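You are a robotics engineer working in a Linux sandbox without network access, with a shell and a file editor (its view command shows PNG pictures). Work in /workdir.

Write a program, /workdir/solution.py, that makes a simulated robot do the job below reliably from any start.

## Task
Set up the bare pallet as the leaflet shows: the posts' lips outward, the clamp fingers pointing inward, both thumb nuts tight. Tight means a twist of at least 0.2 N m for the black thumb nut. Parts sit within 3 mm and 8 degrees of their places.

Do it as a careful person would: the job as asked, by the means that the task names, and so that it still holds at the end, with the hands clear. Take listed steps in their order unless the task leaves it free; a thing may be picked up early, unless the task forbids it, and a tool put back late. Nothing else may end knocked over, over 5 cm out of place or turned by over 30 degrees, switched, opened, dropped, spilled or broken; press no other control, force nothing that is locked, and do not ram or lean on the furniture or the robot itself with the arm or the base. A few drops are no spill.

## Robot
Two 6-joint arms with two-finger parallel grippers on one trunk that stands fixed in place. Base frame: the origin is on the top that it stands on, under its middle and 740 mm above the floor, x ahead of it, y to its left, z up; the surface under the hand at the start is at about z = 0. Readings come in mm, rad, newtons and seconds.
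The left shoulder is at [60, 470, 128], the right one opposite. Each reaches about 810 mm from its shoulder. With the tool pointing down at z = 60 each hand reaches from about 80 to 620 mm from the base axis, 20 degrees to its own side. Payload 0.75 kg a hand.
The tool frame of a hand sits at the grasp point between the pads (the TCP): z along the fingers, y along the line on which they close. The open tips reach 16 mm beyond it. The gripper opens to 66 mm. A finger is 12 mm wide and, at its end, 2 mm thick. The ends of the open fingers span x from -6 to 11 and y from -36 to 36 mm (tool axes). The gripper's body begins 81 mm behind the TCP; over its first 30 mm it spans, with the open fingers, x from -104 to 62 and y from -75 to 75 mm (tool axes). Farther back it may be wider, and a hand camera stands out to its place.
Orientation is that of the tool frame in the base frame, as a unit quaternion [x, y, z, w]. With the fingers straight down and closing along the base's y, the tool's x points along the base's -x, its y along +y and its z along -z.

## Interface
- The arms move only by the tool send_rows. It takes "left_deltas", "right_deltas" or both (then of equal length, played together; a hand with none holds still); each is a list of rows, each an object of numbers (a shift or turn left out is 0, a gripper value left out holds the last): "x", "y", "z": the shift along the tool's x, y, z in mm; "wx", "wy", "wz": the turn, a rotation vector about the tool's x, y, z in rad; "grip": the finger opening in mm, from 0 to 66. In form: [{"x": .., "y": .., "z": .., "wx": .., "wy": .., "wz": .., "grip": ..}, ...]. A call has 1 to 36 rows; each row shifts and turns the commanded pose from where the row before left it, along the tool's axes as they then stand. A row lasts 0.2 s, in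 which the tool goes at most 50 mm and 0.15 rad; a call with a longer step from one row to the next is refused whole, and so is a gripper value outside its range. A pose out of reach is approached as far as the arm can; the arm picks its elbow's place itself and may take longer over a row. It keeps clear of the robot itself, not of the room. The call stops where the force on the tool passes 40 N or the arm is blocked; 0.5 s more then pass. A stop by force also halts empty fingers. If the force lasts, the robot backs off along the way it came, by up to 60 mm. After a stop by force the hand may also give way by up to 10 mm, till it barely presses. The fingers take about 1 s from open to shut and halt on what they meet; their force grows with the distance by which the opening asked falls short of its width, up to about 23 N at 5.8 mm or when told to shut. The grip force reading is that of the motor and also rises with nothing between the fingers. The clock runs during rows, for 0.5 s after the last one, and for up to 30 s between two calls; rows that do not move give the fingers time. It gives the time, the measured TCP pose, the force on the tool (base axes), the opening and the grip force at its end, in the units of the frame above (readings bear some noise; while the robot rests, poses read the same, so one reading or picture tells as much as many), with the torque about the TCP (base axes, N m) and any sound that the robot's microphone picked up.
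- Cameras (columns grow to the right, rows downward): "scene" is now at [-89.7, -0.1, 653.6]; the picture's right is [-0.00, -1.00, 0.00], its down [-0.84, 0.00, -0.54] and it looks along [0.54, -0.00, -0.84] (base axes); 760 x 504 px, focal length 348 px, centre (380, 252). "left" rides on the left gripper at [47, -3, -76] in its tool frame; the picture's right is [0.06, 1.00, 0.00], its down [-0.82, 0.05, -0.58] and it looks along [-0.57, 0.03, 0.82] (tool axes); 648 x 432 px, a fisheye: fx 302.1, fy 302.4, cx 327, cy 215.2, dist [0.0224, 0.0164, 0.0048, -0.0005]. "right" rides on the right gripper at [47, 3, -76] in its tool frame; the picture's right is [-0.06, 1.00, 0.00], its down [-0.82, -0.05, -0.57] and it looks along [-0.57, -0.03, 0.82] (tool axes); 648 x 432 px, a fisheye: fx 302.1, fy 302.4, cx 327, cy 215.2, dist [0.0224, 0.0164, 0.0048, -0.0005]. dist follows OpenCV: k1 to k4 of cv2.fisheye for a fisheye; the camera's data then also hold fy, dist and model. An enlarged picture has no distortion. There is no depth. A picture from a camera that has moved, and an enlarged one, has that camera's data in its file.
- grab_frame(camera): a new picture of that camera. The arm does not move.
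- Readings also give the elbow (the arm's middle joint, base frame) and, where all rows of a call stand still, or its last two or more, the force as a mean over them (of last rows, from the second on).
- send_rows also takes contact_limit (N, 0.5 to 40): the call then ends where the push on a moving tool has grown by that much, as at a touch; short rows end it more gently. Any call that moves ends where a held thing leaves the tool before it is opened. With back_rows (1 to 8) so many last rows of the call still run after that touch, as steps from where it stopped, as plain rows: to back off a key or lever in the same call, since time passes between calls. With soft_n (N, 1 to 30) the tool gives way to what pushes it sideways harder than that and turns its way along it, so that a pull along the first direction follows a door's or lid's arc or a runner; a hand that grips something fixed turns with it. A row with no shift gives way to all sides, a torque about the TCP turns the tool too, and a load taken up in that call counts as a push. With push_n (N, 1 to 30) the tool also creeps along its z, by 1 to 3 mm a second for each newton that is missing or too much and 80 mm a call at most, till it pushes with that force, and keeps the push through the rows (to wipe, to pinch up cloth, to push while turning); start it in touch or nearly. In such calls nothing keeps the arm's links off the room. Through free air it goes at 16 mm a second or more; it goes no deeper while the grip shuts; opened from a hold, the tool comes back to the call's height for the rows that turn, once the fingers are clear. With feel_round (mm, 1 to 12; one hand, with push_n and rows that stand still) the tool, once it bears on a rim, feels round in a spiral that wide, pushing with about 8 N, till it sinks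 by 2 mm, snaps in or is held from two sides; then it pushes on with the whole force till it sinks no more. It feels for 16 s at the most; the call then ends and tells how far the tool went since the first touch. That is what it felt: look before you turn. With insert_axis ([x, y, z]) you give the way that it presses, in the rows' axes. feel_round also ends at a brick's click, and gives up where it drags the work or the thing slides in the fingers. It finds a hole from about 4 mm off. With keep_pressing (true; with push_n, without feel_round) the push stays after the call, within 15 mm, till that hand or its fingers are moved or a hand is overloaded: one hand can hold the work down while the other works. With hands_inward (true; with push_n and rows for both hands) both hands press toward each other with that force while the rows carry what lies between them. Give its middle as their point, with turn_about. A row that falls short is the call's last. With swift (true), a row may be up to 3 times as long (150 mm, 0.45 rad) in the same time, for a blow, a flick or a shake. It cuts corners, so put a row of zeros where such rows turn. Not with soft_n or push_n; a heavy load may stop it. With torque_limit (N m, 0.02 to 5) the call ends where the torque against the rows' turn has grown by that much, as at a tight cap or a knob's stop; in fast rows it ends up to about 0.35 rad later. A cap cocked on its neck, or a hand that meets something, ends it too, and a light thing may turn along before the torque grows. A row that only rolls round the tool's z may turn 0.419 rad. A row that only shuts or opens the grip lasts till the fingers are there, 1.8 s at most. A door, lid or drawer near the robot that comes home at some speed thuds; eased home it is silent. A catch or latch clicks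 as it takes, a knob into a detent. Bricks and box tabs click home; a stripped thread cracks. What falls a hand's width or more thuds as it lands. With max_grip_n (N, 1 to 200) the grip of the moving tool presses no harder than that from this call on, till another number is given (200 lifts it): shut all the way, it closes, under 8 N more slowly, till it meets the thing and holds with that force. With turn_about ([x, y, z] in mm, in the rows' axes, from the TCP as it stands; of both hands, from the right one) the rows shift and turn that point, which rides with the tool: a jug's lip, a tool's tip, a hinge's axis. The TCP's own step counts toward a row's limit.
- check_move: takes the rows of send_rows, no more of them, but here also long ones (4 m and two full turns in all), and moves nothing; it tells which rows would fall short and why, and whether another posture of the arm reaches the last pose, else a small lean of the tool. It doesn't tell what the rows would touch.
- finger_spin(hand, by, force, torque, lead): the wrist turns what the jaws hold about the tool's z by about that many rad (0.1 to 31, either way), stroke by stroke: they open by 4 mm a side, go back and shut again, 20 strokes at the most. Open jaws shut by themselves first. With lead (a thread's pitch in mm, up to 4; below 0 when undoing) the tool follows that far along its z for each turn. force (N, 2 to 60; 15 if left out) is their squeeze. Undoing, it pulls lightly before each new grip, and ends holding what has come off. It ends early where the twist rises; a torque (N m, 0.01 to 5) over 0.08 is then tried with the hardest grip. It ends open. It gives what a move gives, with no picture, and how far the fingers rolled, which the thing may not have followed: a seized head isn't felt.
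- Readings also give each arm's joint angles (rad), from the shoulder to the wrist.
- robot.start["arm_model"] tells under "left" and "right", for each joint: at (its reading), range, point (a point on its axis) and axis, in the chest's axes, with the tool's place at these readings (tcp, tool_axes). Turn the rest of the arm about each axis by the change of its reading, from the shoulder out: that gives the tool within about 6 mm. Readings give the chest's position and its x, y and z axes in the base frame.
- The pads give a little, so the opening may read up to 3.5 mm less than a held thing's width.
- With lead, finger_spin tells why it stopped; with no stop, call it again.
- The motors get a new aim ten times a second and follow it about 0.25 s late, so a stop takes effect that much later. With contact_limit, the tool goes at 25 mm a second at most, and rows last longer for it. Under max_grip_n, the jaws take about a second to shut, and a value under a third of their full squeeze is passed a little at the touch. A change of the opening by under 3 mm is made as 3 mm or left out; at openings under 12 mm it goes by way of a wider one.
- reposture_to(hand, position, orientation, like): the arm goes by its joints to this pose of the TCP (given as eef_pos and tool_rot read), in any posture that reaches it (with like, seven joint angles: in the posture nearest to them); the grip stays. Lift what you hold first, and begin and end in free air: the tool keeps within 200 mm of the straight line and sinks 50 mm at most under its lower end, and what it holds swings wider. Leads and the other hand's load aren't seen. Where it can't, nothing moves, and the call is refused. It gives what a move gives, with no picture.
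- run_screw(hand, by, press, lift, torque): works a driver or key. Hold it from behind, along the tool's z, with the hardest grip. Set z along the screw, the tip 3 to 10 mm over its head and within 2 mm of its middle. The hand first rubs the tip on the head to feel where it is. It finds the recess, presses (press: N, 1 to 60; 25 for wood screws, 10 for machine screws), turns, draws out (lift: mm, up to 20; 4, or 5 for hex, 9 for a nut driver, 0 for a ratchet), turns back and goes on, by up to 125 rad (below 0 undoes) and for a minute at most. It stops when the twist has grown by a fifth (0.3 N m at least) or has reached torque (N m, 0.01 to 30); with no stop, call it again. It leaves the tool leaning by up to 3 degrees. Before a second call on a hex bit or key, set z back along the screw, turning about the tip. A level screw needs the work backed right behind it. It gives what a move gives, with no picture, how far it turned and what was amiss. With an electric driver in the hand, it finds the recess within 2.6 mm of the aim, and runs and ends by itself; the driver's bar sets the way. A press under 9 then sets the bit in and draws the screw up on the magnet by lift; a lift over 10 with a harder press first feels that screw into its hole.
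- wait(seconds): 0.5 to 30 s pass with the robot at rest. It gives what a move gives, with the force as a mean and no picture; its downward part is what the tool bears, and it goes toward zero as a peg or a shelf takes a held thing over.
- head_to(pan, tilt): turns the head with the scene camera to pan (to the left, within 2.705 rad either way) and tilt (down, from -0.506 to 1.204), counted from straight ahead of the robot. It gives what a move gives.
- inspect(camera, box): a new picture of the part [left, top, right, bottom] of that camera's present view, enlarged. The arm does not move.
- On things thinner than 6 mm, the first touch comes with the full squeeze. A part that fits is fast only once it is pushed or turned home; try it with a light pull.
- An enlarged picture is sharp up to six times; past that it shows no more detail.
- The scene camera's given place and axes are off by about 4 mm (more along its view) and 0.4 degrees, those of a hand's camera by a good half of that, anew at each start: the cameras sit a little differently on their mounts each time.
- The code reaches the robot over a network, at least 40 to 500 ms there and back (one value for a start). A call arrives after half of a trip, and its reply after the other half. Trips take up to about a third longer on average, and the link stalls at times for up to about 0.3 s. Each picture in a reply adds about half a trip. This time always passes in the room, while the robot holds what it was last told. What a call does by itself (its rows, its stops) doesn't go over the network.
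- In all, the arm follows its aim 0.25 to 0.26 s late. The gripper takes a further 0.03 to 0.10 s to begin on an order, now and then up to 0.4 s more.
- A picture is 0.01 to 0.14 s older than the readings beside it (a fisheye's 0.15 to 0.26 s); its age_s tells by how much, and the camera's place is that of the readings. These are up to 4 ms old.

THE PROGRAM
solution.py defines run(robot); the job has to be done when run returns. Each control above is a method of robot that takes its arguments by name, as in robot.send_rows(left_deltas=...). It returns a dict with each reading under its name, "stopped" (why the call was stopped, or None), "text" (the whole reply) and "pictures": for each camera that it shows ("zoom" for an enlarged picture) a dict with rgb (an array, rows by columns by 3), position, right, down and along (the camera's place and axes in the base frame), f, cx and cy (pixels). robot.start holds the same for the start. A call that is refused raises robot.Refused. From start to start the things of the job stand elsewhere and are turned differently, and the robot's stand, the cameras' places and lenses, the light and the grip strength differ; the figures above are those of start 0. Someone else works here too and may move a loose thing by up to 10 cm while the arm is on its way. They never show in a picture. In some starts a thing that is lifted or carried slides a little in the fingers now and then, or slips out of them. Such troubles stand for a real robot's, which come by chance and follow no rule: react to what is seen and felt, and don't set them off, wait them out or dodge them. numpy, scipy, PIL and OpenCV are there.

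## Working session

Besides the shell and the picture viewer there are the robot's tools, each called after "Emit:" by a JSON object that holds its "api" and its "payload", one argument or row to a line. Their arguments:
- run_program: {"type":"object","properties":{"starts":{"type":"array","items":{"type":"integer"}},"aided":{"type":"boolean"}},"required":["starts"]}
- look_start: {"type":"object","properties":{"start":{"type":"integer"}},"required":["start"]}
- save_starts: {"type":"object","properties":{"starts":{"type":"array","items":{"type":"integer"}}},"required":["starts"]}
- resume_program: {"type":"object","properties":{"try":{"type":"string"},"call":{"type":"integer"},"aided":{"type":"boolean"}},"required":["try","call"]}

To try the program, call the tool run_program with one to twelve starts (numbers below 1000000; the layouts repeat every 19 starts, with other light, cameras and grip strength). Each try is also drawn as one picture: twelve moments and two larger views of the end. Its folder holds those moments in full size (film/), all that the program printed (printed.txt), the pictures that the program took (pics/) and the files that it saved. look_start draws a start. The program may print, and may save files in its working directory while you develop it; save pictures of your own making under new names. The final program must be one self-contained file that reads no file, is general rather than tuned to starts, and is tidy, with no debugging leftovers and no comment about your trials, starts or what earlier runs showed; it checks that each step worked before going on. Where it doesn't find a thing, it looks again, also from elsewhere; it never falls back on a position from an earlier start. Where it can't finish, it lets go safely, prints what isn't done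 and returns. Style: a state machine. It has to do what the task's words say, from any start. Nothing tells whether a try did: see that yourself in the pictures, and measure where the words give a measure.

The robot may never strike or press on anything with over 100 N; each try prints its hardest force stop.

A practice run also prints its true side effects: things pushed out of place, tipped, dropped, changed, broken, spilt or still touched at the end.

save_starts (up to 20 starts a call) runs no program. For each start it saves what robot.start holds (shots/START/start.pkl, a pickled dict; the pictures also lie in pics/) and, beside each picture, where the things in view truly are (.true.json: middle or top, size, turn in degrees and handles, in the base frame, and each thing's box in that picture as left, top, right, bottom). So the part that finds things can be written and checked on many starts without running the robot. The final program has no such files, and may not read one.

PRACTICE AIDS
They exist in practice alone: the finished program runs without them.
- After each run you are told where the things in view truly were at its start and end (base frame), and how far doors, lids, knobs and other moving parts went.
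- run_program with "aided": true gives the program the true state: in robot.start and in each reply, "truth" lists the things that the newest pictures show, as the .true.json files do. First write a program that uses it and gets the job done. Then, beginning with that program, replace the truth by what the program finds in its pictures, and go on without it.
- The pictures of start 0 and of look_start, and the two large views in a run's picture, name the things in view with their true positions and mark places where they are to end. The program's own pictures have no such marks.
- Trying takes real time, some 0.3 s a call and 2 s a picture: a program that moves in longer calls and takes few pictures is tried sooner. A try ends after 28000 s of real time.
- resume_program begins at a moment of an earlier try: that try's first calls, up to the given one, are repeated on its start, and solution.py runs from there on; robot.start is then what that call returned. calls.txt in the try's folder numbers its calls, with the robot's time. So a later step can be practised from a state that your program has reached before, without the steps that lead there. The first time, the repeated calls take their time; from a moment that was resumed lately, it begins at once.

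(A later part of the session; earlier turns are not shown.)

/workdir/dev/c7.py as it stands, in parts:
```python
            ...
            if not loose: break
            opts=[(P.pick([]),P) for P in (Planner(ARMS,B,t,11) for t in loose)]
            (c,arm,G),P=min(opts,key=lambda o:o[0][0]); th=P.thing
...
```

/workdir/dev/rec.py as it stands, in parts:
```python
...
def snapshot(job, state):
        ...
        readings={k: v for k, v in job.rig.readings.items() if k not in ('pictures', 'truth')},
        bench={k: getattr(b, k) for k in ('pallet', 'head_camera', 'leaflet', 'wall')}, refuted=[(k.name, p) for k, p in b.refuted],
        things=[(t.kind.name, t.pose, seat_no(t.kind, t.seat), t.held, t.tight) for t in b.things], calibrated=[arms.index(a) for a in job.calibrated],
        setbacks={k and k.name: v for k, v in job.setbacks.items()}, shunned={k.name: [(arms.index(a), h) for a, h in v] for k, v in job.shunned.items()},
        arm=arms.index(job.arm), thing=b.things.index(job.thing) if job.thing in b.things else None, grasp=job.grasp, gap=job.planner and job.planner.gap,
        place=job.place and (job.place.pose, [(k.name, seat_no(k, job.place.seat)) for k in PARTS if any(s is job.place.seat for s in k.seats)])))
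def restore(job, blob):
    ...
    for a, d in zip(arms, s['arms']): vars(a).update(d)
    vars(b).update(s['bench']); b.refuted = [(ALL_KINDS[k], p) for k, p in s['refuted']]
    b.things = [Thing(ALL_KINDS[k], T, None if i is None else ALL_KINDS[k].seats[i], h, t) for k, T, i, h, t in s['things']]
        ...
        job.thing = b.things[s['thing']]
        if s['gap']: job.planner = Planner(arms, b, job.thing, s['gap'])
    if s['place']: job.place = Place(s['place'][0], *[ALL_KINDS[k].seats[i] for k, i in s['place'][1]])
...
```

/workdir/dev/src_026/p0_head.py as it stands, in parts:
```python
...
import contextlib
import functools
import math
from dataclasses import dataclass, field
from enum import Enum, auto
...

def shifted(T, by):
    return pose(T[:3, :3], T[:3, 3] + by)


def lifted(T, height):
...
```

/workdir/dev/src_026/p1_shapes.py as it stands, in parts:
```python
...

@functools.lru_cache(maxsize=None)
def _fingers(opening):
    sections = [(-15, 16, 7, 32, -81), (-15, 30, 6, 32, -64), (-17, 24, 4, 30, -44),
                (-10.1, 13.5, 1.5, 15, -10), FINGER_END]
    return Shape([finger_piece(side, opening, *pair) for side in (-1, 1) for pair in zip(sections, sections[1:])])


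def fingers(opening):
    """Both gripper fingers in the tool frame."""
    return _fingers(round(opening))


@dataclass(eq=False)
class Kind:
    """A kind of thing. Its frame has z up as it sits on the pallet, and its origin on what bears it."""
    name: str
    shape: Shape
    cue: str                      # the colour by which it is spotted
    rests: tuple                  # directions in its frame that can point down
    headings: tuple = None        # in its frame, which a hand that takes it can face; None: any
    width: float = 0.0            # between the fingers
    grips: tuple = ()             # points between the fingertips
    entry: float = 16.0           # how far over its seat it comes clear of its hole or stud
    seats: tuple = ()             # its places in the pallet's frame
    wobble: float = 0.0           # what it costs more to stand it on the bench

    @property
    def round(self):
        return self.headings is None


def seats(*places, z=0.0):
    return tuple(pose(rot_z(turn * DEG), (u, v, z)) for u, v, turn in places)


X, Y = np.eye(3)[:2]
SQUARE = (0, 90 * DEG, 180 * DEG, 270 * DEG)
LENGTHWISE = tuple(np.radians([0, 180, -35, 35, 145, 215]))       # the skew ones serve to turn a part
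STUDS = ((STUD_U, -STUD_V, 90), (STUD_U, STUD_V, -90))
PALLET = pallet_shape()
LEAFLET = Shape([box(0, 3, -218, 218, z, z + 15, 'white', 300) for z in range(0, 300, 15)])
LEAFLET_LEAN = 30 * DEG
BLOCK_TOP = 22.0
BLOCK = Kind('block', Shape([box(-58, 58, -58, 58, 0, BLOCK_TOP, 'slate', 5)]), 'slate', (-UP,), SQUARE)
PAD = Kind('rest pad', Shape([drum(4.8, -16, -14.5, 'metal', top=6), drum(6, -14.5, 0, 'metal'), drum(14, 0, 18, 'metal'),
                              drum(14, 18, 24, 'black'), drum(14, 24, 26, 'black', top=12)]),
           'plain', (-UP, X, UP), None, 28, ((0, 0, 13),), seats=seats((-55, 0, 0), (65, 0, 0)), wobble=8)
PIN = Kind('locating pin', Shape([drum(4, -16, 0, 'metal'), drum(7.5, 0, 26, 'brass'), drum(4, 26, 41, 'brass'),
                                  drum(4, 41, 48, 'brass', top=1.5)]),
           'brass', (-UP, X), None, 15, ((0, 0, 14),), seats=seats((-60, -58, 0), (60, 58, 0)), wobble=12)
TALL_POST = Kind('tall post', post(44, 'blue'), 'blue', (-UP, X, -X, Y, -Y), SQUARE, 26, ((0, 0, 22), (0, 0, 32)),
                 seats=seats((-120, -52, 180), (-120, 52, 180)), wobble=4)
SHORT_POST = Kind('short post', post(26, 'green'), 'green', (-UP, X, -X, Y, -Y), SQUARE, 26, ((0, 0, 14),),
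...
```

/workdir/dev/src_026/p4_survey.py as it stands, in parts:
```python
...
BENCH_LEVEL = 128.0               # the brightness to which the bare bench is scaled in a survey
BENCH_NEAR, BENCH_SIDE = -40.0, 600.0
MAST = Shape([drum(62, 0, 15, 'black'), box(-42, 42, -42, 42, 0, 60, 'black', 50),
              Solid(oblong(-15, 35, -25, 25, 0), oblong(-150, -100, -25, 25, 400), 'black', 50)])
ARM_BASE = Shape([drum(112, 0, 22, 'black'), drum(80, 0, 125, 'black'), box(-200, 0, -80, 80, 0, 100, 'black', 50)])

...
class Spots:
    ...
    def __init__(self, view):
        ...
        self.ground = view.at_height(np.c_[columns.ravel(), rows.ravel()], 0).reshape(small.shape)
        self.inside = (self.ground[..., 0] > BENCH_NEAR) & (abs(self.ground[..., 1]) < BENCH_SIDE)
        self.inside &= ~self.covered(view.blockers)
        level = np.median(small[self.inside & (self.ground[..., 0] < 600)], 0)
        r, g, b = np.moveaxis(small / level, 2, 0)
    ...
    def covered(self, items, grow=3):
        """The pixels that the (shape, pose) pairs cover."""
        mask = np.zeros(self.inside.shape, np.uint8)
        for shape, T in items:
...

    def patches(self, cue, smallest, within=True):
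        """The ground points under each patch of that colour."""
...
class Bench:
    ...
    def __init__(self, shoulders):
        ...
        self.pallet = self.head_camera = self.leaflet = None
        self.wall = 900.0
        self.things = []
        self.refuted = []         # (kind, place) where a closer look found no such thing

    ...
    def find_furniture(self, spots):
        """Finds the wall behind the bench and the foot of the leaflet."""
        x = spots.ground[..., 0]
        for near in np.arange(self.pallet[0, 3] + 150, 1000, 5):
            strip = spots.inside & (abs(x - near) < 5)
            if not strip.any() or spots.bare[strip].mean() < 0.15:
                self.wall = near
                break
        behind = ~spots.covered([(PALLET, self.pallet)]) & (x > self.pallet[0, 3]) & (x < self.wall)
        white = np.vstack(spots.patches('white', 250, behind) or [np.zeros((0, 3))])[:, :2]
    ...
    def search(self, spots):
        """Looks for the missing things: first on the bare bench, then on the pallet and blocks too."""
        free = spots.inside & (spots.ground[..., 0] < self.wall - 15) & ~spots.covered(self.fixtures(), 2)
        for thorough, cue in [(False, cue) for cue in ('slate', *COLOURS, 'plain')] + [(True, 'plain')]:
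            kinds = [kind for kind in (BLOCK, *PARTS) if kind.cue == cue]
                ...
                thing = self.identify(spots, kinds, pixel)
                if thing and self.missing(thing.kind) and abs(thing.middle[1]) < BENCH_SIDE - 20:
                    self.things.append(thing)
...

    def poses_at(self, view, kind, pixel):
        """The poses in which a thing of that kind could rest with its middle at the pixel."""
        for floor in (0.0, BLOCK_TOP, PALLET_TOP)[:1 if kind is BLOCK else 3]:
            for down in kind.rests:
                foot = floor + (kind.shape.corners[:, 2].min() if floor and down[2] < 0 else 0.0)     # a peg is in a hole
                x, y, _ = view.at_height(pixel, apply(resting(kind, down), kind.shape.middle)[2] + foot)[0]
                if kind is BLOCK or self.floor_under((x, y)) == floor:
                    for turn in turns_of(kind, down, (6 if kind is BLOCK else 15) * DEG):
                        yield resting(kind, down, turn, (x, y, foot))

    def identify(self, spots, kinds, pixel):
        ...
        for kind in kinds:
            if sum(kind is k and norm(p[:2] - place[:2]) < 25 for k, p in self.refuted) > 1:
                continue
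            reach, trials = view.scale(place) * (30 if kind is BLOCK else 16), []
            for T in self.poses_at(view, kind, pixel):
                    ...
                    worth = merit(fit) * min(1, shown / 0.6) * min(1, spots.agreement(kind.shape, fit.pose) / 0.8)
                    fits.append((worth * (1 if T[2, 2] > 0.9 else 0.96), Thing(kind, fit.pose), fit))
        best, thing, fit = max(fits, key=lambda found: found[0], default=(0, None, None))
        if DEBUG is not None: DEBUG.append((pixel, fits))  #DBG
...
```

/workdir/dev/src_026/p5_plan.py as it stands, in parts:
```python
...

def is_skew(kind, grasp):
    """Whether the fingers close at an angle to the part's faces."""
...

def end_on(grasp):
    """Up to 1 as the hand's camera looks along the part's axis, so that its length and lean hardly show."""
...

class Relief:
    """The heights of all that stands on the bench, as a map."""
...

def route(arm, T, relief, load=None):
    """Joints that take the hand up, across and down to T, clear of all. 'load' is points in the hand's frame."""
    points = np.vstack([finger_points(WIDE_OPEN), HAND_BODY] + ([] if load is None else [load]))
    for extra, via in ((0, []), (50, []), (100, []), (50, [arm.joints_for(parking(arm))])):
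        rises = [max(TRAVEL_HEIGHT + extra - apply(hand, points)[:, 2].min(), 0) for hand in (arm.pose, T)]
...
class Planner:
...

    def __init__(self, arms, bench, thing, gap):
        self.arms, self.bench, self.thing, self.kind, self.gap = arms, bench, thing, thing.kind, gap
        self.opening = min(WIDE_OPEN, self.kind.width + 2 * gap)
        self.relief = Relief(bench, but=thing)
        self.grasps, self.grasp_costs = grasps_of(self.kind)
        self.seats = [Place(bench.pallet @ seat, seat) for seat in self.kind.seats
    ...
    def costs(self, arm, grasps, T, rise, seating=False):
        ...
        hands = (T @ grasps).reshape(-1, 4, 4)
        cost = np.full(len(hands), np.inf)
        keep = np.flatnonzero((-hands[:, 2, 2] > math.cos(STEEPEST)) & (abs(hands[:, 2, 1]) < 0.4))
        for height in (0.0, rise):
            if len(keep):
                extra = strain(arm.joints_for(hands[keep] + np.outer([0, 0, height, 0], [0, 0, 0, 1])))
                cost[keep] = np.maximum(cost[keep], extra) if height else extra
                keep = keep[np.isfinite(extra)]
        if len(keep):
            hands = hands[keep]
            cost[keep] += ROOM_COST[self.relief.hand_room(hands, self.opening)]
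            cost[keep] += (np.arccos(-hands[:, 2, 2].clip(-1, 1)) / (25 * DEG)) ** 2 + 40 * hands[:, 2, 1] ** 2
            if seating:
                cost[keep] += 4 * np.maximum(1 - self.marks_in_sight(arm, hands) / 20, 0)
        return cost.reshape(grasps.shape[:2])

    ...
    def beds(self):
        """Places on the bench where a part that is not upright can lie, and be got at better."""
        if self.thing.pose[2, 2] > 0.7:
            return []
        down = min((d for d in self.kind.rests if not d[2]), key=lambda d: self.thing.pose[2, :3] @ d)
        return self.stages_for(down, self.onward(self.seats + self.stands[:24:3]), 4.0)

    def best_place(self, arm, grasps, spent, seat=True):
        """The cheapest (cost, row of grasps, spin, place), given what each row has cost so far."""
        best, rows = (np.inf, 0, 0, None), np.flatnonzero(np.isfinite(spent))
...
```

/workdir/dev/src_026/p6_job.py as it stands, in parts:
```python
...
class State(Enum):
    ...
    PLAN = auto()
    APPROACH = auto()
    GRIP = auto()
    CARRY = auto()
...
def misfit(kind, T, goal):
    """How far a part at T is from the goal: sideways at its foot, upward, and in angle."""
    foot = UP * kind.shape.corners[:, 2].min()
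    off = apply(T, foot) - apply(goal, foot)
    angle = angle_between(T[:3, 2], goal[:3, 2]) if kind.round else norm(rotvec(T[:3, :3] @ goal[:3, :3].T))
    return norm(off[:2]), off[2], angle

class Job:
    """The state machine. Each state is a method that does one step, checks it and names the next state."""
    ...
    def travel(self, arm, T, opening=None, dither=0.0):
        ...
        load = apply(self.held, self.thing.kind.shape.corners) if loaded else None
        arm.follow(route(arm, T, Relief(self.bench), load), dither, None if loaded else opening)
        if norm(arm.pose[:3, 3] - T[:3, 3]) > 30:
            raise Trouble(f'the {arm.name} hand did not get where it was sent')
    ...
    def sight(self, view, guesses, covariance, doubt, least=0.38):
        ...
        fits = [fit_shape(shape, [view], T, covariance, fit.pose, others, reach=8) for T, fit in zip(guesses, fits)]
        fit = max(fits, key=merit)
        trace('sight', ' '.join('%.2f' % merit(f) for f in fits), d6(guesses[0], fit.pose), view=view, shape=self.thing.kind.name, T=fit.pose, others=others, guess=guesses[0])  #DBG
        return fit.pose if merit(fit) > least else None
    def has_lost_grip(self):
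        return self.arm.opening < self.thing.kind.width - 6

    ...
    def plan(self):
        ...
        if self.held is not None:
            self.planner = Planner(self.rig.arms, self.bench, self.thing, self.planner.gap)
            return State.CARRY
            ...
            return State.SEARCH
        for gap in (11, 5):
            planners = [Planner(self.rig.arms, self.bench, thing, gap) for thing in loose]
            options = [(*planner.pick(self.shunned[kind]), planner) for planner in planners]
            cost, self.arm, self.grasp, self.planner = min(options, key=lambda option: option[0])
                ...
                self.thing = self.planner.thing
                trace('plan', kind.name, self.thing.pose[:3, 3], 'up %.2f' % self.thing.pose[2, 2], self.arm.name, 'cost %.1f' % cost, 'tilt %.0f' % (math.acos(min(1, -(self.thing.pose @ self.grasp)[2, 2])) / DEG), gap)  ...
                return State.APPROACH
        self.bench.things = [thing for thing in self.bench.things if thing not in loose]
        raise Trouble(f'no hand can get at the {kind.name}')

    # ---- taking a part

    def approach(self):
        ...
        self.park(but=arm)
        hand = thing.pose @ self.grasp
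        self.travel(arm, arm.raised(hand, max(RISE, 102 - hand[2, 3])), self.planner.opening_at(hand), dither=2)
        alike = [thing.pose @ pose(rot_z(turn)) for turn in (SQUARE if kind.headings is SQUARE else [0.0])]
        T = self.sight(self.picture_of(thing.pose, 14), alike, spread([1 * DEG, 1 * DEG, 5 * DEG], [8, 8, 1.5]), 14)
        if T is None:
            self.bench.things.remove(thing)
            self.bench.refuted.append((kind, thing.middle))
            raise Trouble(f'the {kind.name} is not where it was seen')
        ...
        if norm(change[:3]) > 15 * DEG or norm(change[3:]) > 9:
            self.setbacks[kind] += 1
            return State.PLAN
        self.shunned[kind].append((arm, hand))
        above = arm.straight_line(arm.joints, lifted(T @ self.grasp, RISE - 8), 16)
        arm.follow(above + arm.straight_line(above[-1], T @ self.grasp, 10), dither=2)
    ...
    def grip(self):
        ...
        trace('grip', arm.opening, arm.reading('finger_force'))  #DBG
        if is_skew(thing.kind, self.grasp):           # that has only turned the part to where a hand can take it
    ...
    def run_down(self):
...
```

```bash
cd /workdir/src; python3 - <<'EOF'
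def edit(f, *pairs):
    p=open(f).read()
    for a,b in pairs:
        assert p.count(a)==1,(f,a,p.count(a)); p=p.replace(a,b)
    open(f,'w').write(p)

p=open('p1_shapes.py').read()
a=p.index("@dataclass(eq=False)\nclass Kind:")
p=p[:a]+'''@dataclass(eq=False)
class Grip:
    """A way to take a part: how wide it is between the fingers, and points that may lie between their tips."""
    width: float
    points: tuple


def grip_at(width, *heights):
    return Grip(width, tuple((0, 0, z) for z in heights))


@dataclass(eq=False)
class Kind:
    """A kind of thing. Its frame has z up as it sits on the pallet, and its origin on what bears it."""
    name: str
    shape: Shape
    cue: str                      # the colour by which it is spotted
    rests: tuple                  # directions in its frame that can point down
    headings: tuple = None        # in its frame, which a hand that takes it can face; None: any
    grips: tuple = ()             # the usual one, then those for a part in a tight spot
    seats: tuple = ()             # its places in the pallet's frame
    entry: float = 16.0           # how far over its seat it comes clear of its hole or stud
    wobble: float = 0.0           # what it costs more to stand it on the bench

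    @property
    def round(self):
        return self.headings is None

    @property
    def foot(self):
        """Its lowest point on its axis: the end of its peg, if it has one."""
        return UP * self.shape.corners[:, 2].min()


def seats(*places, z=0.0):
    return tuple(pose(rot_z(turn * DEG), (u, v, z)) for u, v, turn in places)


X, Y = np.eye(3)[:2]
SQUARE = (0, 90 * DEG, 180 * DEG, 270 * DEG)
STUDS = ((STUD_U, -STUD_V, 90), (STUD_U, STUD_V, -90))
PALLET = pallet_shape()
LEAFLET = Shape([box(0, 3, -218, 218, z, z + 15, 'white', 300) for z in range(0, 300, 15)])
LEAFLET_LEAN = 30 * DEG
BLOCK_TOP = 22.0
BLOCK = Kind('block', Shape([box(-58, 58, -58, 58, 0, BLOCK_TOP, 'slate', 5)]), 'slate', (-UP,), SQUARE)
PAD = Kind('rest pad',
           Shape([drum(4.8, -16, -14.5, 'metal', top=6), drum(6, -14.5, 0, 'metal'), drum(14, 0, 18, 'metal'),
                  drum(14, 18, 24, 'black'), drum(14, 24, 26, 'black', top=12)]),
           'plain', (-UP, X, UP), None, (grip_at(28, 13), grip_at(12, -10)),
           seats((-55, 0, 0), (65, 0, 0)), wobble=8)
PIN = Kind('locating pin',
           Shape([drum(3, -16, -14.8, 'brass', top=4), drum(4, -14.8, 0, 'brass'), drum(7.5, 0, 26, 'brass'),
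                  drum(4, 26, 41, 'brass'), drum(4, 41, 48, 'brass', top=1.5)]),
           'brass', (-UP, X), None, (grip_at(15, 14), grip_at(8, -10, 36)),
           seats((-60, -58, 0), (60, 58, 0)), wobble=12)
TALL_POST = Kind('tall post', post(44, 'blue'), 'blue', (-UP, X, -X, Y, -Y), SQUARE,
                 (grip_at(26, 22, 32), grip_at(26, 8, 40), grip_at(14, -10)),
                 seats((-120, -52, 180), (-120, 52, 180)), wobble=4)
SHORT_POST = Kind('short post', post(26, 'green'), 'green', (-UP, X, -X, Y, -Y), SQUARE,
                  (grip_at(26, 14), grip_at(26, 6, 22), grip_at(14, -10)),
                  seats((115, -52, 0), (115, 52, 0)), wobble=2)
SLEEVE = Kind('spacer sleeve', Shape([drum(10, 0, 36, 'metal')], [bore(4.55, 36), bore(4.55, 0, -1)]),
              'plain', (-UP, X), None, (grip_at(20, 22), grip_at(20, 7, 31)), seats(*STUDS), STUD_TOP)
CLAMP = Kind('clamp finger',
             Shape([box(-26.85, 32, -10.85, 10.85, 0, 12, 'red'), box(32, 41.5, -10.5, 10.5, 0.6, 11.4, 'black')],
                   [bore(r, z, up, (x, 0)) for r, x in ((4.93, 0), (3.5, -19)) for z, up in ((12, 1), (0, -1))]),
             'red', (-UP, Y), SQUARE[::2], (Grip(21.7, ((4, 0, 10),)), Grip(21.7, ((-18, 0, 10), (28, 0, 10)))),
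             seats(*STUDS, z=36), STUD_TOP - 36)
NUT = Kind('thumb nut',
           Shape([drum(8, 0, 3, 'black'), drum(13.9, 3, 15, 'black')], [bore(4.37, 15), bore(4.37, 0, -1)]),
           'plain', (-UP, X, UP), None, (grip_at(28, 11.5), grip_at(28, 6)), seats(*STUDS, z=48), STUD_TOP - 48)
PARTS = (PAD, PIN, TALL_POST, SHORT_POST, SLEEVE, CLAMP, NUT)      # in the leaflet's order

'''
open('p1_shapes.py','w').write(p)

edit('p4_survey.py',
("""BENCH_NEAR, BENCH_SIDE = -40.0, 600.0
MAST = Shape([drum(62, 0, 15, 'black'), box(-42, 42, -42, 42, 0, 60, 'black', 50),
              Solid(oblong(-15, 35, -25, 25, 0), oblong(-150, -100, -25, 25, 400), 'black', 50)])
""","""BENCH_NEAR, BENCH_SIDE = -40.0, 520.0        # so far the bench reaches at least
MAST = Shape([drum(62, 0, 15, 'black'), box(-42, 42, -42, 42, 0, 60, 'black', 50),
              *(box(-24 - z / 3, 35 - z / 3, -25, 25, z, z + 25, 'black', 50) for z in range(0, 400, 25))])
"""),
("""        self.inside = (self.ground[..., 0] > BENCH_NEAR) & (abs(self.ground[..., 1]) < BENCH_SIDE)
        self.inside &= ~self.covered(view.blockers)
""","""        self.ahead = (self.ground[..., 0] > BENCH_NEAR) & ~self.covered(view.blockers)
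        self.inside = self.ahead & (abs(self.ground[..., 1]) < BENCH_SIDE)
"""),
("mask = np.zeros(self.inside.shape, np.uint8)","mask = np.zeros(self.ground.shape[:2], np.uint8)"),
("""        self.wall = 900.0
""","""        self.wall, self.sides = 900.0, [-BENCH_SIDE, BENCH_SIDE]
"""),
("self.refuted = []         # (kind, place) where a closer look found no such thing","self.refuted = []         # things that a closer look did not bear out"),
('''        """Finds the wall behind the bench and the foot of the leaflet."""
        x = spots.ground[..., 0]
        for near in np.arange(self.pallet[0, 3] + 150, 1000, 5):
            strip = spots.inside & (abs(x - near) < 5)
            if not strip.any() or spots.bare[strip].mean() < 0.15:
                self.wall = near
                break
''','''        """Finds the wall behind the bench, its sides, and the foot of the leaflet."""
        x, y = spots.ground[..., 0], spots.ground[..., 1]
        self.wall = spots.end_of_bench(x, spots.inside, self.pallet[0, 3] + 150, 1000, 0.15)
        across = (x > 250) & (x < self.wall - 30)
        self.sides = [side * spots.end_of_bench(side * y, across, BENCH_SIDE, 800, 0.5) for side in (-1, 1)]
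'''),
('''    def patches(self, cue''','''    def end_of_bench(self, coordinate, within, start, stop, least):
        """The first value of the coordinate at which less than that share is bare bench."""
        for value in np.arange(start, stop, 5.0):
            strip = within & (abs(coordinate - value) < 5)
            if not strip.any() or self.bare[strip].mean() < least:
                return value
        return stop

    def patches(self, cue'''),
("""        free = spots.inside & (spots.ground[..., 0] < self.wall - 15) & ~spots.covered(self.fixtures(), 2)
""","""        x, y = spots.ground[..., 0], spots.ground[..., 1]
        free = spots.ahead & (x < self.wall - 15) & (y > self.sides[0] + 10) & (y < self.sides[1] - 10)
        free &= ~spots.covered(self.fixtures(), 2)
"""),
("if thing and self.missing(thing.kind) and abs(thing.middle[1]) < BENCH_SIDE - 20:","if thing and self.missing(thing.kind) and self.has_room_for(thing):"),
('''    def poses_at(self, view, kind, pixel):
        """The poses in which a thing of that kind could rest with its middle at the pixel."""
        for floor in (0.0, BLOCK_TOP, PALLET_TOP)[:1 if kind is BLOCK else 3]:
            for down in kind.rests:
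                foot = floor + (kind.shape.corners[:, 2].min() if floor and down[2] < 0 else 0.0)     # a peg is in a hole
                x, y, _ = view.at_height(pixel, apply(resting(kind, down), kind.shape.middle)[2] + foot)[0]
                if kind is BLOCK or self.floor_under((x, y)) == floor:
                    for turn in turns_of(kind, down, (6 if kind is BLOCK else 15) * DEG):
                        yield resting(kind, down, turn, (x, y, foot))
''','''    def has_room_for(self, thing):
        """Whether the thing would be on the bench, and not inside another."""
        points = apply(thing.pose, (thing.kind.shape.corners + thing.kind.shape.middle) / 2)
        overlap = any(shape.distance(apply(inv(T), points)).min() < -2 for shape, T in self.others()[1:] if shape is not BLOCK.shape)
        return self.sides[0] < thing.middle[1] < self.sides[1] and not overlap

    def poses_at(self, view, kind, pixel):
        """The poses in which a thing of that kind could rest with its middle at the pixel."""
        for floor in (0.0, BLOCK_TOP, PALLET_TOP)[:1 if kind is BLOCK else 3]:
            sunk = [(-UP, floor + kind.foot[2])] if floor and kind.foot[2] else []      # with its peg in a hole
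            for down, foot in [(down, floor) for down in kind.rests] + sunk:
                place = view.at_height(pixel, apply(resting(kind, down), kind.shape.middle)[2] + foot)[0]
                at_seat = any(norm((self.pallet @ seat)[:2, 3] - place[:2]) < 12 for seat in kind.seats)
                if kind is BLOCK or self.floor_under(place) == floor and (foot == floor or floor == BLOCK_TOP or at_seat):
                    for turn in turns_of(kind, down, (6 if kind is BLOCK else 15) * DEG):
                        yield resting(kind, down, turn, (*place[:2], foot))

    def refutations(self, thing):
        """How often a closer look has not borne out a thing like this one."""
        return sum(other.kind is thing.kind and norm((other.middle - thing.middle) * [1, 1, 4]) < 20
                   and other.pose[:3, 2] @ thing.pose[:3, 2] > 0.8 for other in self.refuted)
'''),
("""            if sum(kind is k and norm(p[:2] - place[:2]) < 25 for k, p in self.refuted) > 1:
                continue
""",""),
("""                    fits.append((worth * (1 if T[2, 2] > 0.9 else 0.96), Thing(kind, fit.pose), fit))
""","""                    thing = Thing(kind, fit.pose)
                    fits.append((worth * (1 if T[2, 2] > 0.9 else 0.96) * 0.82 ** self.refutations(thing), thing, fit))
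"""))

p=open('p5_plan.py').read()
a=p.index("def is_skew"); b=p.index("def end_on")
p=p[:a]+p[b:]
a=p.index("@functools.lru_cache(maxsize=None)\ndef grasps_of"); b=p.index("class Relief")
p=p[:a]+'''@functools.lru_cache(maxsize=None)
def grasps_of(kind, grip):
    """Hand poses in the kind's frame, and what each costs. Those in one row differ only by a spin of a round part."""
    rows, costs, closed = [], [], finger_points(grip.width + 2)
    for point, (depth, cost), tilt in itertools.product(grip.points, ((7, 0.0), (3, 3.0)), np.arange(72) * 5 * DEG):
        hands = [pose(rot_z(heading) @ rot_y(math.pi + tilt), point) @ pose(None, (-PAD_MIDDLE, 0, depth - TIP))
                 for heading in kind.headings or np.arange(24) * 15 * DEG]
        for row in [hands] if kind.round else [[hand] for hand in hands]:
            if kind.shape.distance(apply(row[0], closed)).min() > 0:
                rows.append(row)
                costs.append(cost + 6 * end_on(row[0]))
    return np.array(rows), np.array(costs)


'''+p[b:]
open('p5_plan.py','w').write(p)
edit('p0_head.py',("import functools\n","import functools\nimport itertools\n"),("from dataclasses import dataclass, field","from dataclasses import dataclass"))
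edit('p5_plan.py',
('''def route(arm, T, relief, load=None):
    """Joints that take the hand up, across and down to T, clear of all. 'load' is points in the hand's frame."""
    points = np.vstack([finger_points(WIDE_OPEN), HAND_BODY] + ([] if load is None else [load]))
''','''def hand_costs(arm, hands, relief, opening, rise=RISE):
    """What each hand pose costs, from where the hand has to rise straight up by so much."""
    cost = np.full(len(hands), np.inf)
    keep = np.flatnonzero((-hands[:, 2, 2] > math.cos(STEEPEST)) & (abs(hands[:, 2, 1]) < 0.4))
    for height in (0.0, rise):
        if len(keep):
            extra = strain(arm.joints_for(shifted(hands[keep], UP * height)))
            cost[keep] = np.maximum(cost[keep], extra) if height else extra
            keep = keep[np.isfinite(extra)]
    if len(keep):
        hands = hands[keep]
        cost[keep] += ROOM_COST[relief.hand_room(hands, opening)]
        cost[keep] += (np.arccos(-hands[:, 2, 2].clip(-1, 1)) / (25 * DEG)) ** 2 + 40 * hands[:, 2, 1] ** 2
    return cost


def best_shove(arms, bench, thing):
    """The cheapest (cost, arm, hand pose, shift) by which closed fingers can push the part into the open."""
    corners = apply(thing.pose, thing.kind.shape.corners)
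    foot = np.r_[thing.middle[:2], corners[:, 2].min() + 4]
    core = foot + (corners - foot) * [0.7, 0.7, 0]
    before, around, options = Relief(bench), Relief(bench, but=thing), [(np.inf, None, None, None)]
    for heading, arm in itertools.product(np.arange(24) * 15 * DEG, arms):
        way = rot_z(heading)[:, 0]
        behind = ((corners - foot) @ way).min()
        hands = np.array([pointing_down(foot + way * (behind - gap), heading + turn, lean * DEG)
                          for gap in (12, 22) for turn in SQUARE for lean in range(-45, 46, 15)])
        hands = hands @ pose(None, (-PAD_MIDDLE, 0, -TIP))
        cost = hand_costs(arm, hands, before, 0)
        for length in range(15, 121, 15):
            if (around.heights[around.cells(core + way * (length - 10))] > foot[2]).any():
                break
            cost = np.maximum(cost, hand_costs(arm, shifted(hands, way * length), around, 0))
            end = foot + way * (length - 12)
            crowding = sum(around.widened(radius)[around.cells(end)] > foot[2] for radius in (16, 26, 36, 52))
            if length > 30:
                total = cost.min() + 12 * crowding + norm(end - BENCH_MIDDLE) / 12 + length / 30
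                options.append((total, arm, hands[cost.argmin()], way * length))
    return min(options, key=lambda option: option[0])


def route(arm, T, relief, opening, load=None):
    """Joints that take the hand up, across and down to T, clear of all. 'load' is points in the hand's frame."""
    points = np.vstack([finger_points(opening), HAND_BODY] + ([] if load is None else [load]))
'''),
("""    def __init__(self, arms, bench, thing, gap):
        self.arms, self.bench, self.thing, self.kind, self.gap = arms, bench, thing, thing.kind, gap
        self.opening = min(WIDE_OPEN, self.kind.width + 2 * gap)
""","""    def __init__(self, arms, bench, thing, grip, gap):
        self.arms, self.bench, self.thing, self.kind = arms, bench, thing, thing.kind
        self.grip, self.gap, self.opening = grip, gap, min(WIDE_OPEN, grip.width + 2 * gap)
"""),
("grasps_of(self.kind)","grasps_of(self.kind, grip)"),
("""        cost = np.full(len(hands), np.inf)
        keep = np.flatnonzero((-hands[:, 2, 2] > math.cos(STEEPEST)) & (abs(hands[:, 2, 1]) < 0.4))
        for height in (0.0, rise):
            if len(keep):
                extra = strain(arm.joints_for(hands[keep] + np.outer([0, 0, height, 0], [0, 0, 0, 1])))
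                cost[keep] = np.maximum(cost[keep], extra) if height else extra
                keep = keep[np.isfinite(extra)]
        if len(keep):
            hands = hands[keep]
            cost[keep] += ROOM_COST[self.relief.hand_room(hands, self.opening)]
            cost[keep] += (np.arccos(-hands[:, 2, 2].clip(-1, 1)) / (25 * DEG)) ** 2 + 40 * hands[:, 2, 1] ** 2
            if seating:
                cost[keep] += 4 * np.maximum(1 - self.marks_in_sight(arm, hands) / 20, 0)
""","""        cost = hand_costs(arm, hands, self.relief, self.opening, rise)
        if seating:
            keep = np.isfinite(cost)
            cost[keep] += 4 * np.maximum(1 - self.marks_in_sight(arm, hands[keep]) / 20, 0)
"""),
('''        """Places on the bench where a part that is not upright can lie, and be got at better."""
        if self.thing.pose[2, 2] > 0.7:
            return []
        down = min((d for d in self.kind.rests if not d[2]), key=lambda d: self.thing.pose[2, :3] @ d)
        return self.stages_for(down, self.onward(self.seats + self.stands[:24:3]), 4.0)
''','''        """Places on the bench where a part that is not upright can lie, and be got at better."""
        upward = self.thing.pose[2, :3]
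        if upward[2] > 0.7:
            return []
        side = min((down for down in self.kind.rests if not down[2]), key=lambda down: upward @ down)
        on_head = [Place(resting(self.kind, UP, 0, (*spot, 0)), None, 100.0) for spot in self.spots if upward[2] < -0.7]
        return self.stages_for(side, self.onward(self.seats + self.stands[:24:3]), 4.0) + on_head
'''))
edit('p0_head.py',('''def shifted(T, by):
    return pose(T[:3, :3], T[:3, 3] + by)
''','''def shifted(T, by):
    """The pose, or the stack of poses, moved by that vector."""
    return T + np.outer(np.r_[by, 0], [0, 0, 0, 1])
'''))

edit('p6_job.py',
("""    APPROACH = auto()
""","""    SHOVE = auto()
    APPROACH = auto()
"""),
("""    foot = UP * kind.shape.corners[:, 2].min()
    off = apply(T, foot) - apply(goal, foot)
""","""    off = apply(T, kind.foot) - apply(goal, kind.foot)
"""),
('''class Job:''','''def lookalikes(kind, T):
    """T, and the poses that could be taken for it from afar: spun about the part's axis, or end for end."""
    flips = [np.eye(4)]
    if kind is NUT or abs(T[2, 2]) < 0.7 and kind not in (SLEEVE, CLAMP):
        flips.append(displaced(np.eye(4), np.r_[math.pi, 0, 0, 0, 0, 0], kind.shape.middle))
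    return [T @ flip @ pose(rot_z(turn)) for flip in flips for turn in (SQUARE if kind.headings is SQUARE else [0])]


class Job:'''),
("""        arm.follow(route(arm, T, Relief(self.bench), load), dither, None if loaded else opening)
""","""        arm.follow(route(arm, T, Relief(self.bench), arm.opening if opening is None else opening, load), dither, opening)
"""),
("""        fit = max(fits, key=merit)
""","""        fit = max(fits, key=lambda fit: merit(fit) + 0.03 * (fit is fits[0]))
"""),
("return self.arm.opening < self.thing.kind.width - 6","return self.arm.opening < self.planner.grip.width - 5"),
("self.planner = Planner(self.rig.arms, self.bench, self.thing, self.planner.gap)","self.planner = Planner(self.rig.arms, self.bench, self.thing, self.planner.grip, self.planner.gap)"),
("""        for gap in (11, 5):
            planners = [Planner(self.rig.arms, self.bench, thing, gap) for thing in loose]
""","""        for grip, gap in itertools.product(kind.grips, (11, 5)):
            planners = [Planner(self.rig.arms, self.bench, thing, grip, gap) for thing in loose]
"""),
("/ DEG), gap)  #DBG","/ DEG), gap, grip.points)  #DBG"),
("""        self.bench.things = [thing for thing in self.bench.things if thing not in loose]
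        raise Trouble(f'no hand can get at the {kind.name}')

    # ---- taking a part
""",'''        self.thing = loose[0]
        return State.SHOVE

    # ---- taking a part

    def shove(self):
        """Pushes a part that the fingers cannot get round into the open."""
        thing = self.thing
        cost, arm, hand, shift = best_shove(self.rig.arms, self.bench, thing)
        try:
            if not np.isfinite(cost):
                raise Trouble(f'no hand can get at the {thing.kind.name}')
            trace('shove', thing.kind.name, thing.middle, arm.name, '%.1f' % cost, hand[:3, 3], hand[:3, 2], shift)  #DBG
            self.arm = arm
            self.park(but=arm)
            self.travel(arm, arm.raised(hand, RISE), 0.0, dither=2)
            arm.glide(hand, 8, dither=2)
            arm.glide(shifted(hand, shift), 4, contact_limit=15)
            arm.glide(arm.raised(shifted(arm.pose, -6 * unit(shift)), RISE), 8)
        finally:
            self.bench.things.remove(thing)
        self.setbacks[thing.kind] += 2
        return State.SURVEY
'''),
("""        hand = thing.pose @ self.grasp
        self.travel(""","""        hand = thing.pose @ self.grasp
        self.shunned[kind].append((arm, hand))
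        self.travel("""),
("""        alike = [thing.pose @ pose(rot_z(turn)) for turn in (SQUARE if kind.headings is SQUARE else [0.0])]
        T = self.sight(self.picture_of(thing.pose, 14), alike, spread([1 * DEG, 1 * DEG, 5 * DEG], [8, 8, 1.5]), 14)
""","""        view = self.picture_of(thing.pose, 14)
        T = self.sight(view, lookalikes(kind, thing.pose), spread([1 * DEG, 1 * DEG, 5 * DEG], [8, 8, 1.5]), 14)
"""),
("self.bench.refuted.append((kind, thing.middle))","self.bench.refuted.append(thing)"),
("""            self.setbacks[kind] += 1
            return State.PLAN
        self.shunned[kind].append((arm, hand))
""","""            self.setbacks[kind] += 1
            self.shunned[kind].pop()
            return State.PLAN
"""),
("""        if is_skew(thing.kind, self.grasp):           # that has only turned the part to where a hand can take it
            self.let_go()
            self.bench.things.remove(thing)
            self.setbacks[thing.kind] += 1
            return State.SURVEY
        if not -5 < arm.opening - thing.kind.width < 3:
""","""        if not -4.5 < arm.opening - self.planner.grip.width < 3:
"""),
("abs(arm.opening - NUT.width) > 5","abs(arm.opening - NUT.grips[0].width) > 5"),
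("""        if self.held is None and thing is not None and arm.opening < thing.kind.width + 8:
            arm.set_grip(thing.kind.width + 12)
""","""        if self.held is None and 3 < arm.opening < 33:          # the fingers may be shut on something
            arm.set_grip(arm.opening + 12)
"""))
edit('../dev/rec.py',
("refuted=[(k.name, p) for k, p in b.refuted]","refuted=[(t.kind.name, t.pose) for t in b.refuted]"),
("('pallet', 'head_camera', 'leaflet', 'wall')","('pallet', 'head_camera', 'leaflet', 'wall', 'sides')"),
("gap=job.planner and job.planner.gap,","gap=job.planner and job.planner.gap, grip=job.planner and job.planner.kind.grips.index(job.planner.grip),"),
("b.refuted = [(ALL_KINDS[k], p) for k, p in s['refuted']]","b.refuted = [Thing(ALL_KINDS[k], p) for k, p in s['refuted'] if p.ndim == 2]"),
("Planner(arms, b, job.thing, s['gap'])","Planner(arms, b, job.thing, job.thing.kind.grips[min(s.get('grip') or 0, len(job.thing.kind.grips) - 1)], s['gap'])"))
edit('../dev/c7.py',("Planner(ARMS,B,t,11)","Planner(ARMS,B,t,k.grips[0],11)"))
EOF
cd ../dev; ./mk.sh rec.py; (python3 c7.py 0 1 2 3 4 5 6 7 8 9 > /tmp/c7a.txt 2>&1 &) ; python3 c7.py 10 11 12 13 14 15 16 17 18 > /tmp/c7b.txt 2>&1; sleep 20; cat /tmp/c7a.txt /tmp/c7b.txt
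```

```text
2147 ../solution.py
0 9s pad:l0>0(0) pad:l38>55(14) pin:l0>0(0) pin:l15>15(5) ta:l0>0(0) ta:l25>25(2) sh:r0>0(0) sh:r10>10(0) sle:r20>20(1) sle:r30>30(7) fin:l20>20(2) fin:r0>0S(9) fin:l20>20(1) nut:r15>15(1) nut:r30>30(4)
1 9s pad:l0>0(0) pad:l15>15(1) pin:l0>0(0) pin:l15>15(5) ta:l0>0(0) ta:l10>10(0) sh:r25>25(3) sh:l35>35S(21) sh:r5>5(0) sle:r20>20(1) sle:r30>30(7) fin:l10>10(0) fin:r0>0S(9) fin:l20>20(1) nut:r15>15(1) nut:l25>25(2)
2 6s pad:r0>0(0) pad:l5>5(0) pin:l0>0(0) pin:r45>45(9) ta:l0>0(0) ta:l0>0(0) sh:r15>15(10) sh:l5>5S(11) sh:r0>0(0) sle:r0>0(0) sle:r5>5(0) fin:r5>5(0) fin:r0>0(0) nut:r0>0(0) nut:r30>30(3)
3 3s pad:l5>5(2) pad:r10>10(2) pin:l0>0(0) pin:l5>5(0) ta:l0>0(0) ta:l0>0(0) sh:l5>5(1) sh:l30>30(9) sle:r10>10(0) sle:r20>20(3) fin:r5>5(1) fin:r25>25(4) nut:l0>0(0) nut:r20>20(1)
4 3s pad:l0>0(0) pad:l15>15(1) pin:l0>0(0) pin:l15>15(5) ta:l0>0(0) ta:l0>0(0) sh:l20>20(2) sh:r40>40(8) sle:l0>0(0) sle:r30>30(7) fin:r20>20(5) clamp finger:NONE@[ 630. -155.] nut:l0>0(0) nut:r30>30(4)
5 6s pad:l0>0(0) pad:l15>15(1) pin:l0>0(0) pin:l15>15(5) ta:l0>0(0) ta:l0>0(0) sh:l25>25(2) sh:l35>35S(40) sh:r10>10(0) sle:r20>20(1) sle:r30>30(7) fin:l0>0(0) fin:r0>0S(9) fin:l20>20(1) nut:r15>15(1) nut:r30>30(5)
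6 10s pad:l0>0(0) pad:l20>20(1) pin:l0>0(0) pin:l20>20(7) ta:l0>0(0) ta:l10>10(0) sh:r0>0(0) sh:l40>50S(18) sh:r0>0(0) sle:r5>5(1) sle:r20>20(1) fin:r0>0(0) fin:r20>20(2) nut:r0>0(0) nut:r20>20(3)
7 13s pad:l0>0(0) pad:l5>5(1) pin:l0>0(0) pin:l5>5(0) ta:l0>0(0) ta:l0>0(0) sh:l0>0(1) sh:l5>5S(14) sh:r10>10(0) sle:l10>10(0) sle:r25>25(3) fin:r0>0S(8) fin:l0>0(0) fin:r0>0S(8) fin:l0>0(0) nut:r20>20(2) nut:l20>20(9)
8 6s pad:l0>0(0) pad:r10>10(0) pin:l0>0(0) pin:l15>15(5) ta:l0>0(0) ta:l0>0(0) sh:r5>5(0) sh:r5>5(8) sle:l15>15(1) sle:r30>30(7) fin:r20>20(4) fin:r5>5S(10) fin:l20>20(1) nut:r15>15(1) nut:r30>30(4)
9 9s pad:l0>0(0) pad:l15>15(1) pin:l0>0(0) pin:l15>15(5) ta:l0>0(0) ta:l15>15(2) sh:l20>20(2) sh:r35>35S(25) sh:r10>10(0) sle:r20>20(1) sle:r30>30(7) fin:l10>10(1) fin:r5>5S(10) fin:l20>20(1) nut:r15>15(1) nut:r30>30(4)
10 15s pad:l0>0(0) pad:r10>10(0) pin:l0>0(0) pin:l15>15(5) ta:l0>0(0) ta:l45>45S(21) ta:l0>0(0) sh:r30>30(12) sh:l10>10S(13) sh:r10>10(0) sle:r20>20(1) sle:r30>30(7) fin:r25>25(3) fin:r5>5S(12) fin:l20>20(1) nut:l10>10(0) nut:r30>30(4)
11 9s pad:l0>0(0) pad:r0>0(0) pin:l0>0(0) pin:l30>30(9) ta:l0>0(0) ta:l5>5(0) sh:r30>30(4) sh:l0>0S(10) sh:r0>0(0) sle:r5>5(1) sle:r20>20(3) fin:r0>0(0) fin:r25>25(5) nut:r0>0(0) nut:r10>10(2)
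12 7s pad:l0>0(0) pad:l15>15(4) pin:l0>0(0) pin:l15>15(5) ta:l0>0(0) ta:l0>0(0) sh:r5>5(0) sh:l10>10S(13) sh:r10>10(0) sle:r20>20(1) sle:r30>30(7) fin:l0>0(0) fin:l25>25(6) nut:r15>15(1) nut:r30>30(4)
13 6s pad:l0>0(0) pad:l15>15(2) pin:l0>0(0) pin:l15>15(5) ta:l0>0(0) ta:l0>0(0) sh:l20>20(2) sh:l35>35S(21) sh:r10>10(0) sle:l0>0(0) sle:l35>35(6) fin:r25>25(4) fin:r0>0S(9) fin:l20>20(1) nut:r15>15(1) nut:r30>30(5)
14 9s pad:l0>0(0) pad:r15>15(1) pin:l0>0(0) pin:l15>15(5) ta:l0>0(0) ta:l20>20(6) sh:l20>20(2) sh:l15>15S(15) sh:r5>5(0) sle:r20>20(2) sle:r30>30(7) fin:l0>0(0) fin:r0>0S(10) fin:l20>20(1) nut:r15>15(1) nut:r30>30(4)
15 5s pad:r0>0(0) pad:l10>10(0) pin:l0>0(0) pin:r55>55(18) ta:l0>0(0) ta:l5>5(0) sh:r0>0(0) sh:r15>15(8) sle:r0>0(0) sle:r20>20(1) fin:r0>0(0) fin:r15>15(1) nut:r0>0(0) nut:r15>15(1)
16 8s pad:l0>0(0) pad:l5>5(2) pin:l0>0(0) pin:l15>15(1) ta:l0>0(0) ta:l15>15(2) sh:r0>0(0) sh:l0>0S(10) sh:r0>0(0) sle:r15>15(1) sle:r25>25(5) fin:r15>15(2) fin:r0>0S(8) fin:l10>10(0) nut:r10>10(1) nut:r25>25(2)
17 9s pad:l0>0(0) pad:l0>0(0) pin:l0>0(0) pin:l5>5(0) ta:l0>0(0) ta:l15>15(2) sh:l0>0(0) sh:l15>15(1) sle:r25>25(3) sle:r0>0S(8) sle:l0>0(0) fin:l0>0(0) fin:r0>0S(8) fin:l0>0(0) nut:l0>0(0) nut:r35>35(5)
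18 9s pad:l0>0(0) pad:l25>25(2) pin:l0>0(0) pin:r45>45(9) ta:l0>0(0) ta:l20>20(10) sh:r10>10(2) sh:l20>20S(11) sh:r0>0(0) sle:r5>5(0) sle:l25>25(3) fin:r5>5(0) fin:r25>25(4) nut:r5>5(0) nut:r40>40(6)
```

```bash
cd /workdir; ls; wc -l src/*; ls dev; df -h /workdir | tail -1; ls runs | tail -20
```

```text
dev
pics
runs
shots
solution.py
src
start0
v
   100 src/p0_head.py
   288 src/p1_shapes.py
   243 src/p2_vision.py
   313 src/p3_arm.py
   269 src/p4_survey.py
   285 src/p5_plan.py
   569 src/p6_job.py
  2067 total
C0.pkl
a1.pkl
a1.py
a2.py
a3.py
a4.py
a5.py
a6.py
a7.pkl
a7.py
a8.py
a9.py
b1.py
b2.py
b3.py
c1.py
c2.py
c3.py
c4.py
c5.py
c6.py
c7.py
drop.py
e1.py
e10.py
e11.py
e12.py
e13.py
e2.py
e3.py
e4.py
e5.py
e6.py
e7.py
e8.py
e9.py
f1.py
f2.py
f3.py
f4.py
f5.py
f6.py
f7.py
g1.py
g2.py
g3.py
g4.py
h1.py
h2.py
h3.py
h4.py
h5.py
h6.py
h7.py
h8.py
h9.py
lib.py
mk.sh
mon.sh
mv.py
off.py
rec.py
src_026
u.py
x1.py
x_base.py
xv.py
y_base.py
/dev/vda        252G  7.2G   74G   9% /
022_start28
023_start34
023_start37
023_start38
023_start40
023_start42
023_start44
024_start44
025_start43
025_start45
025_start46
025_start48
025_start49
025_start50
026_start39
026_start41
026_start51
026_start52
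026_start54
026_start55
```

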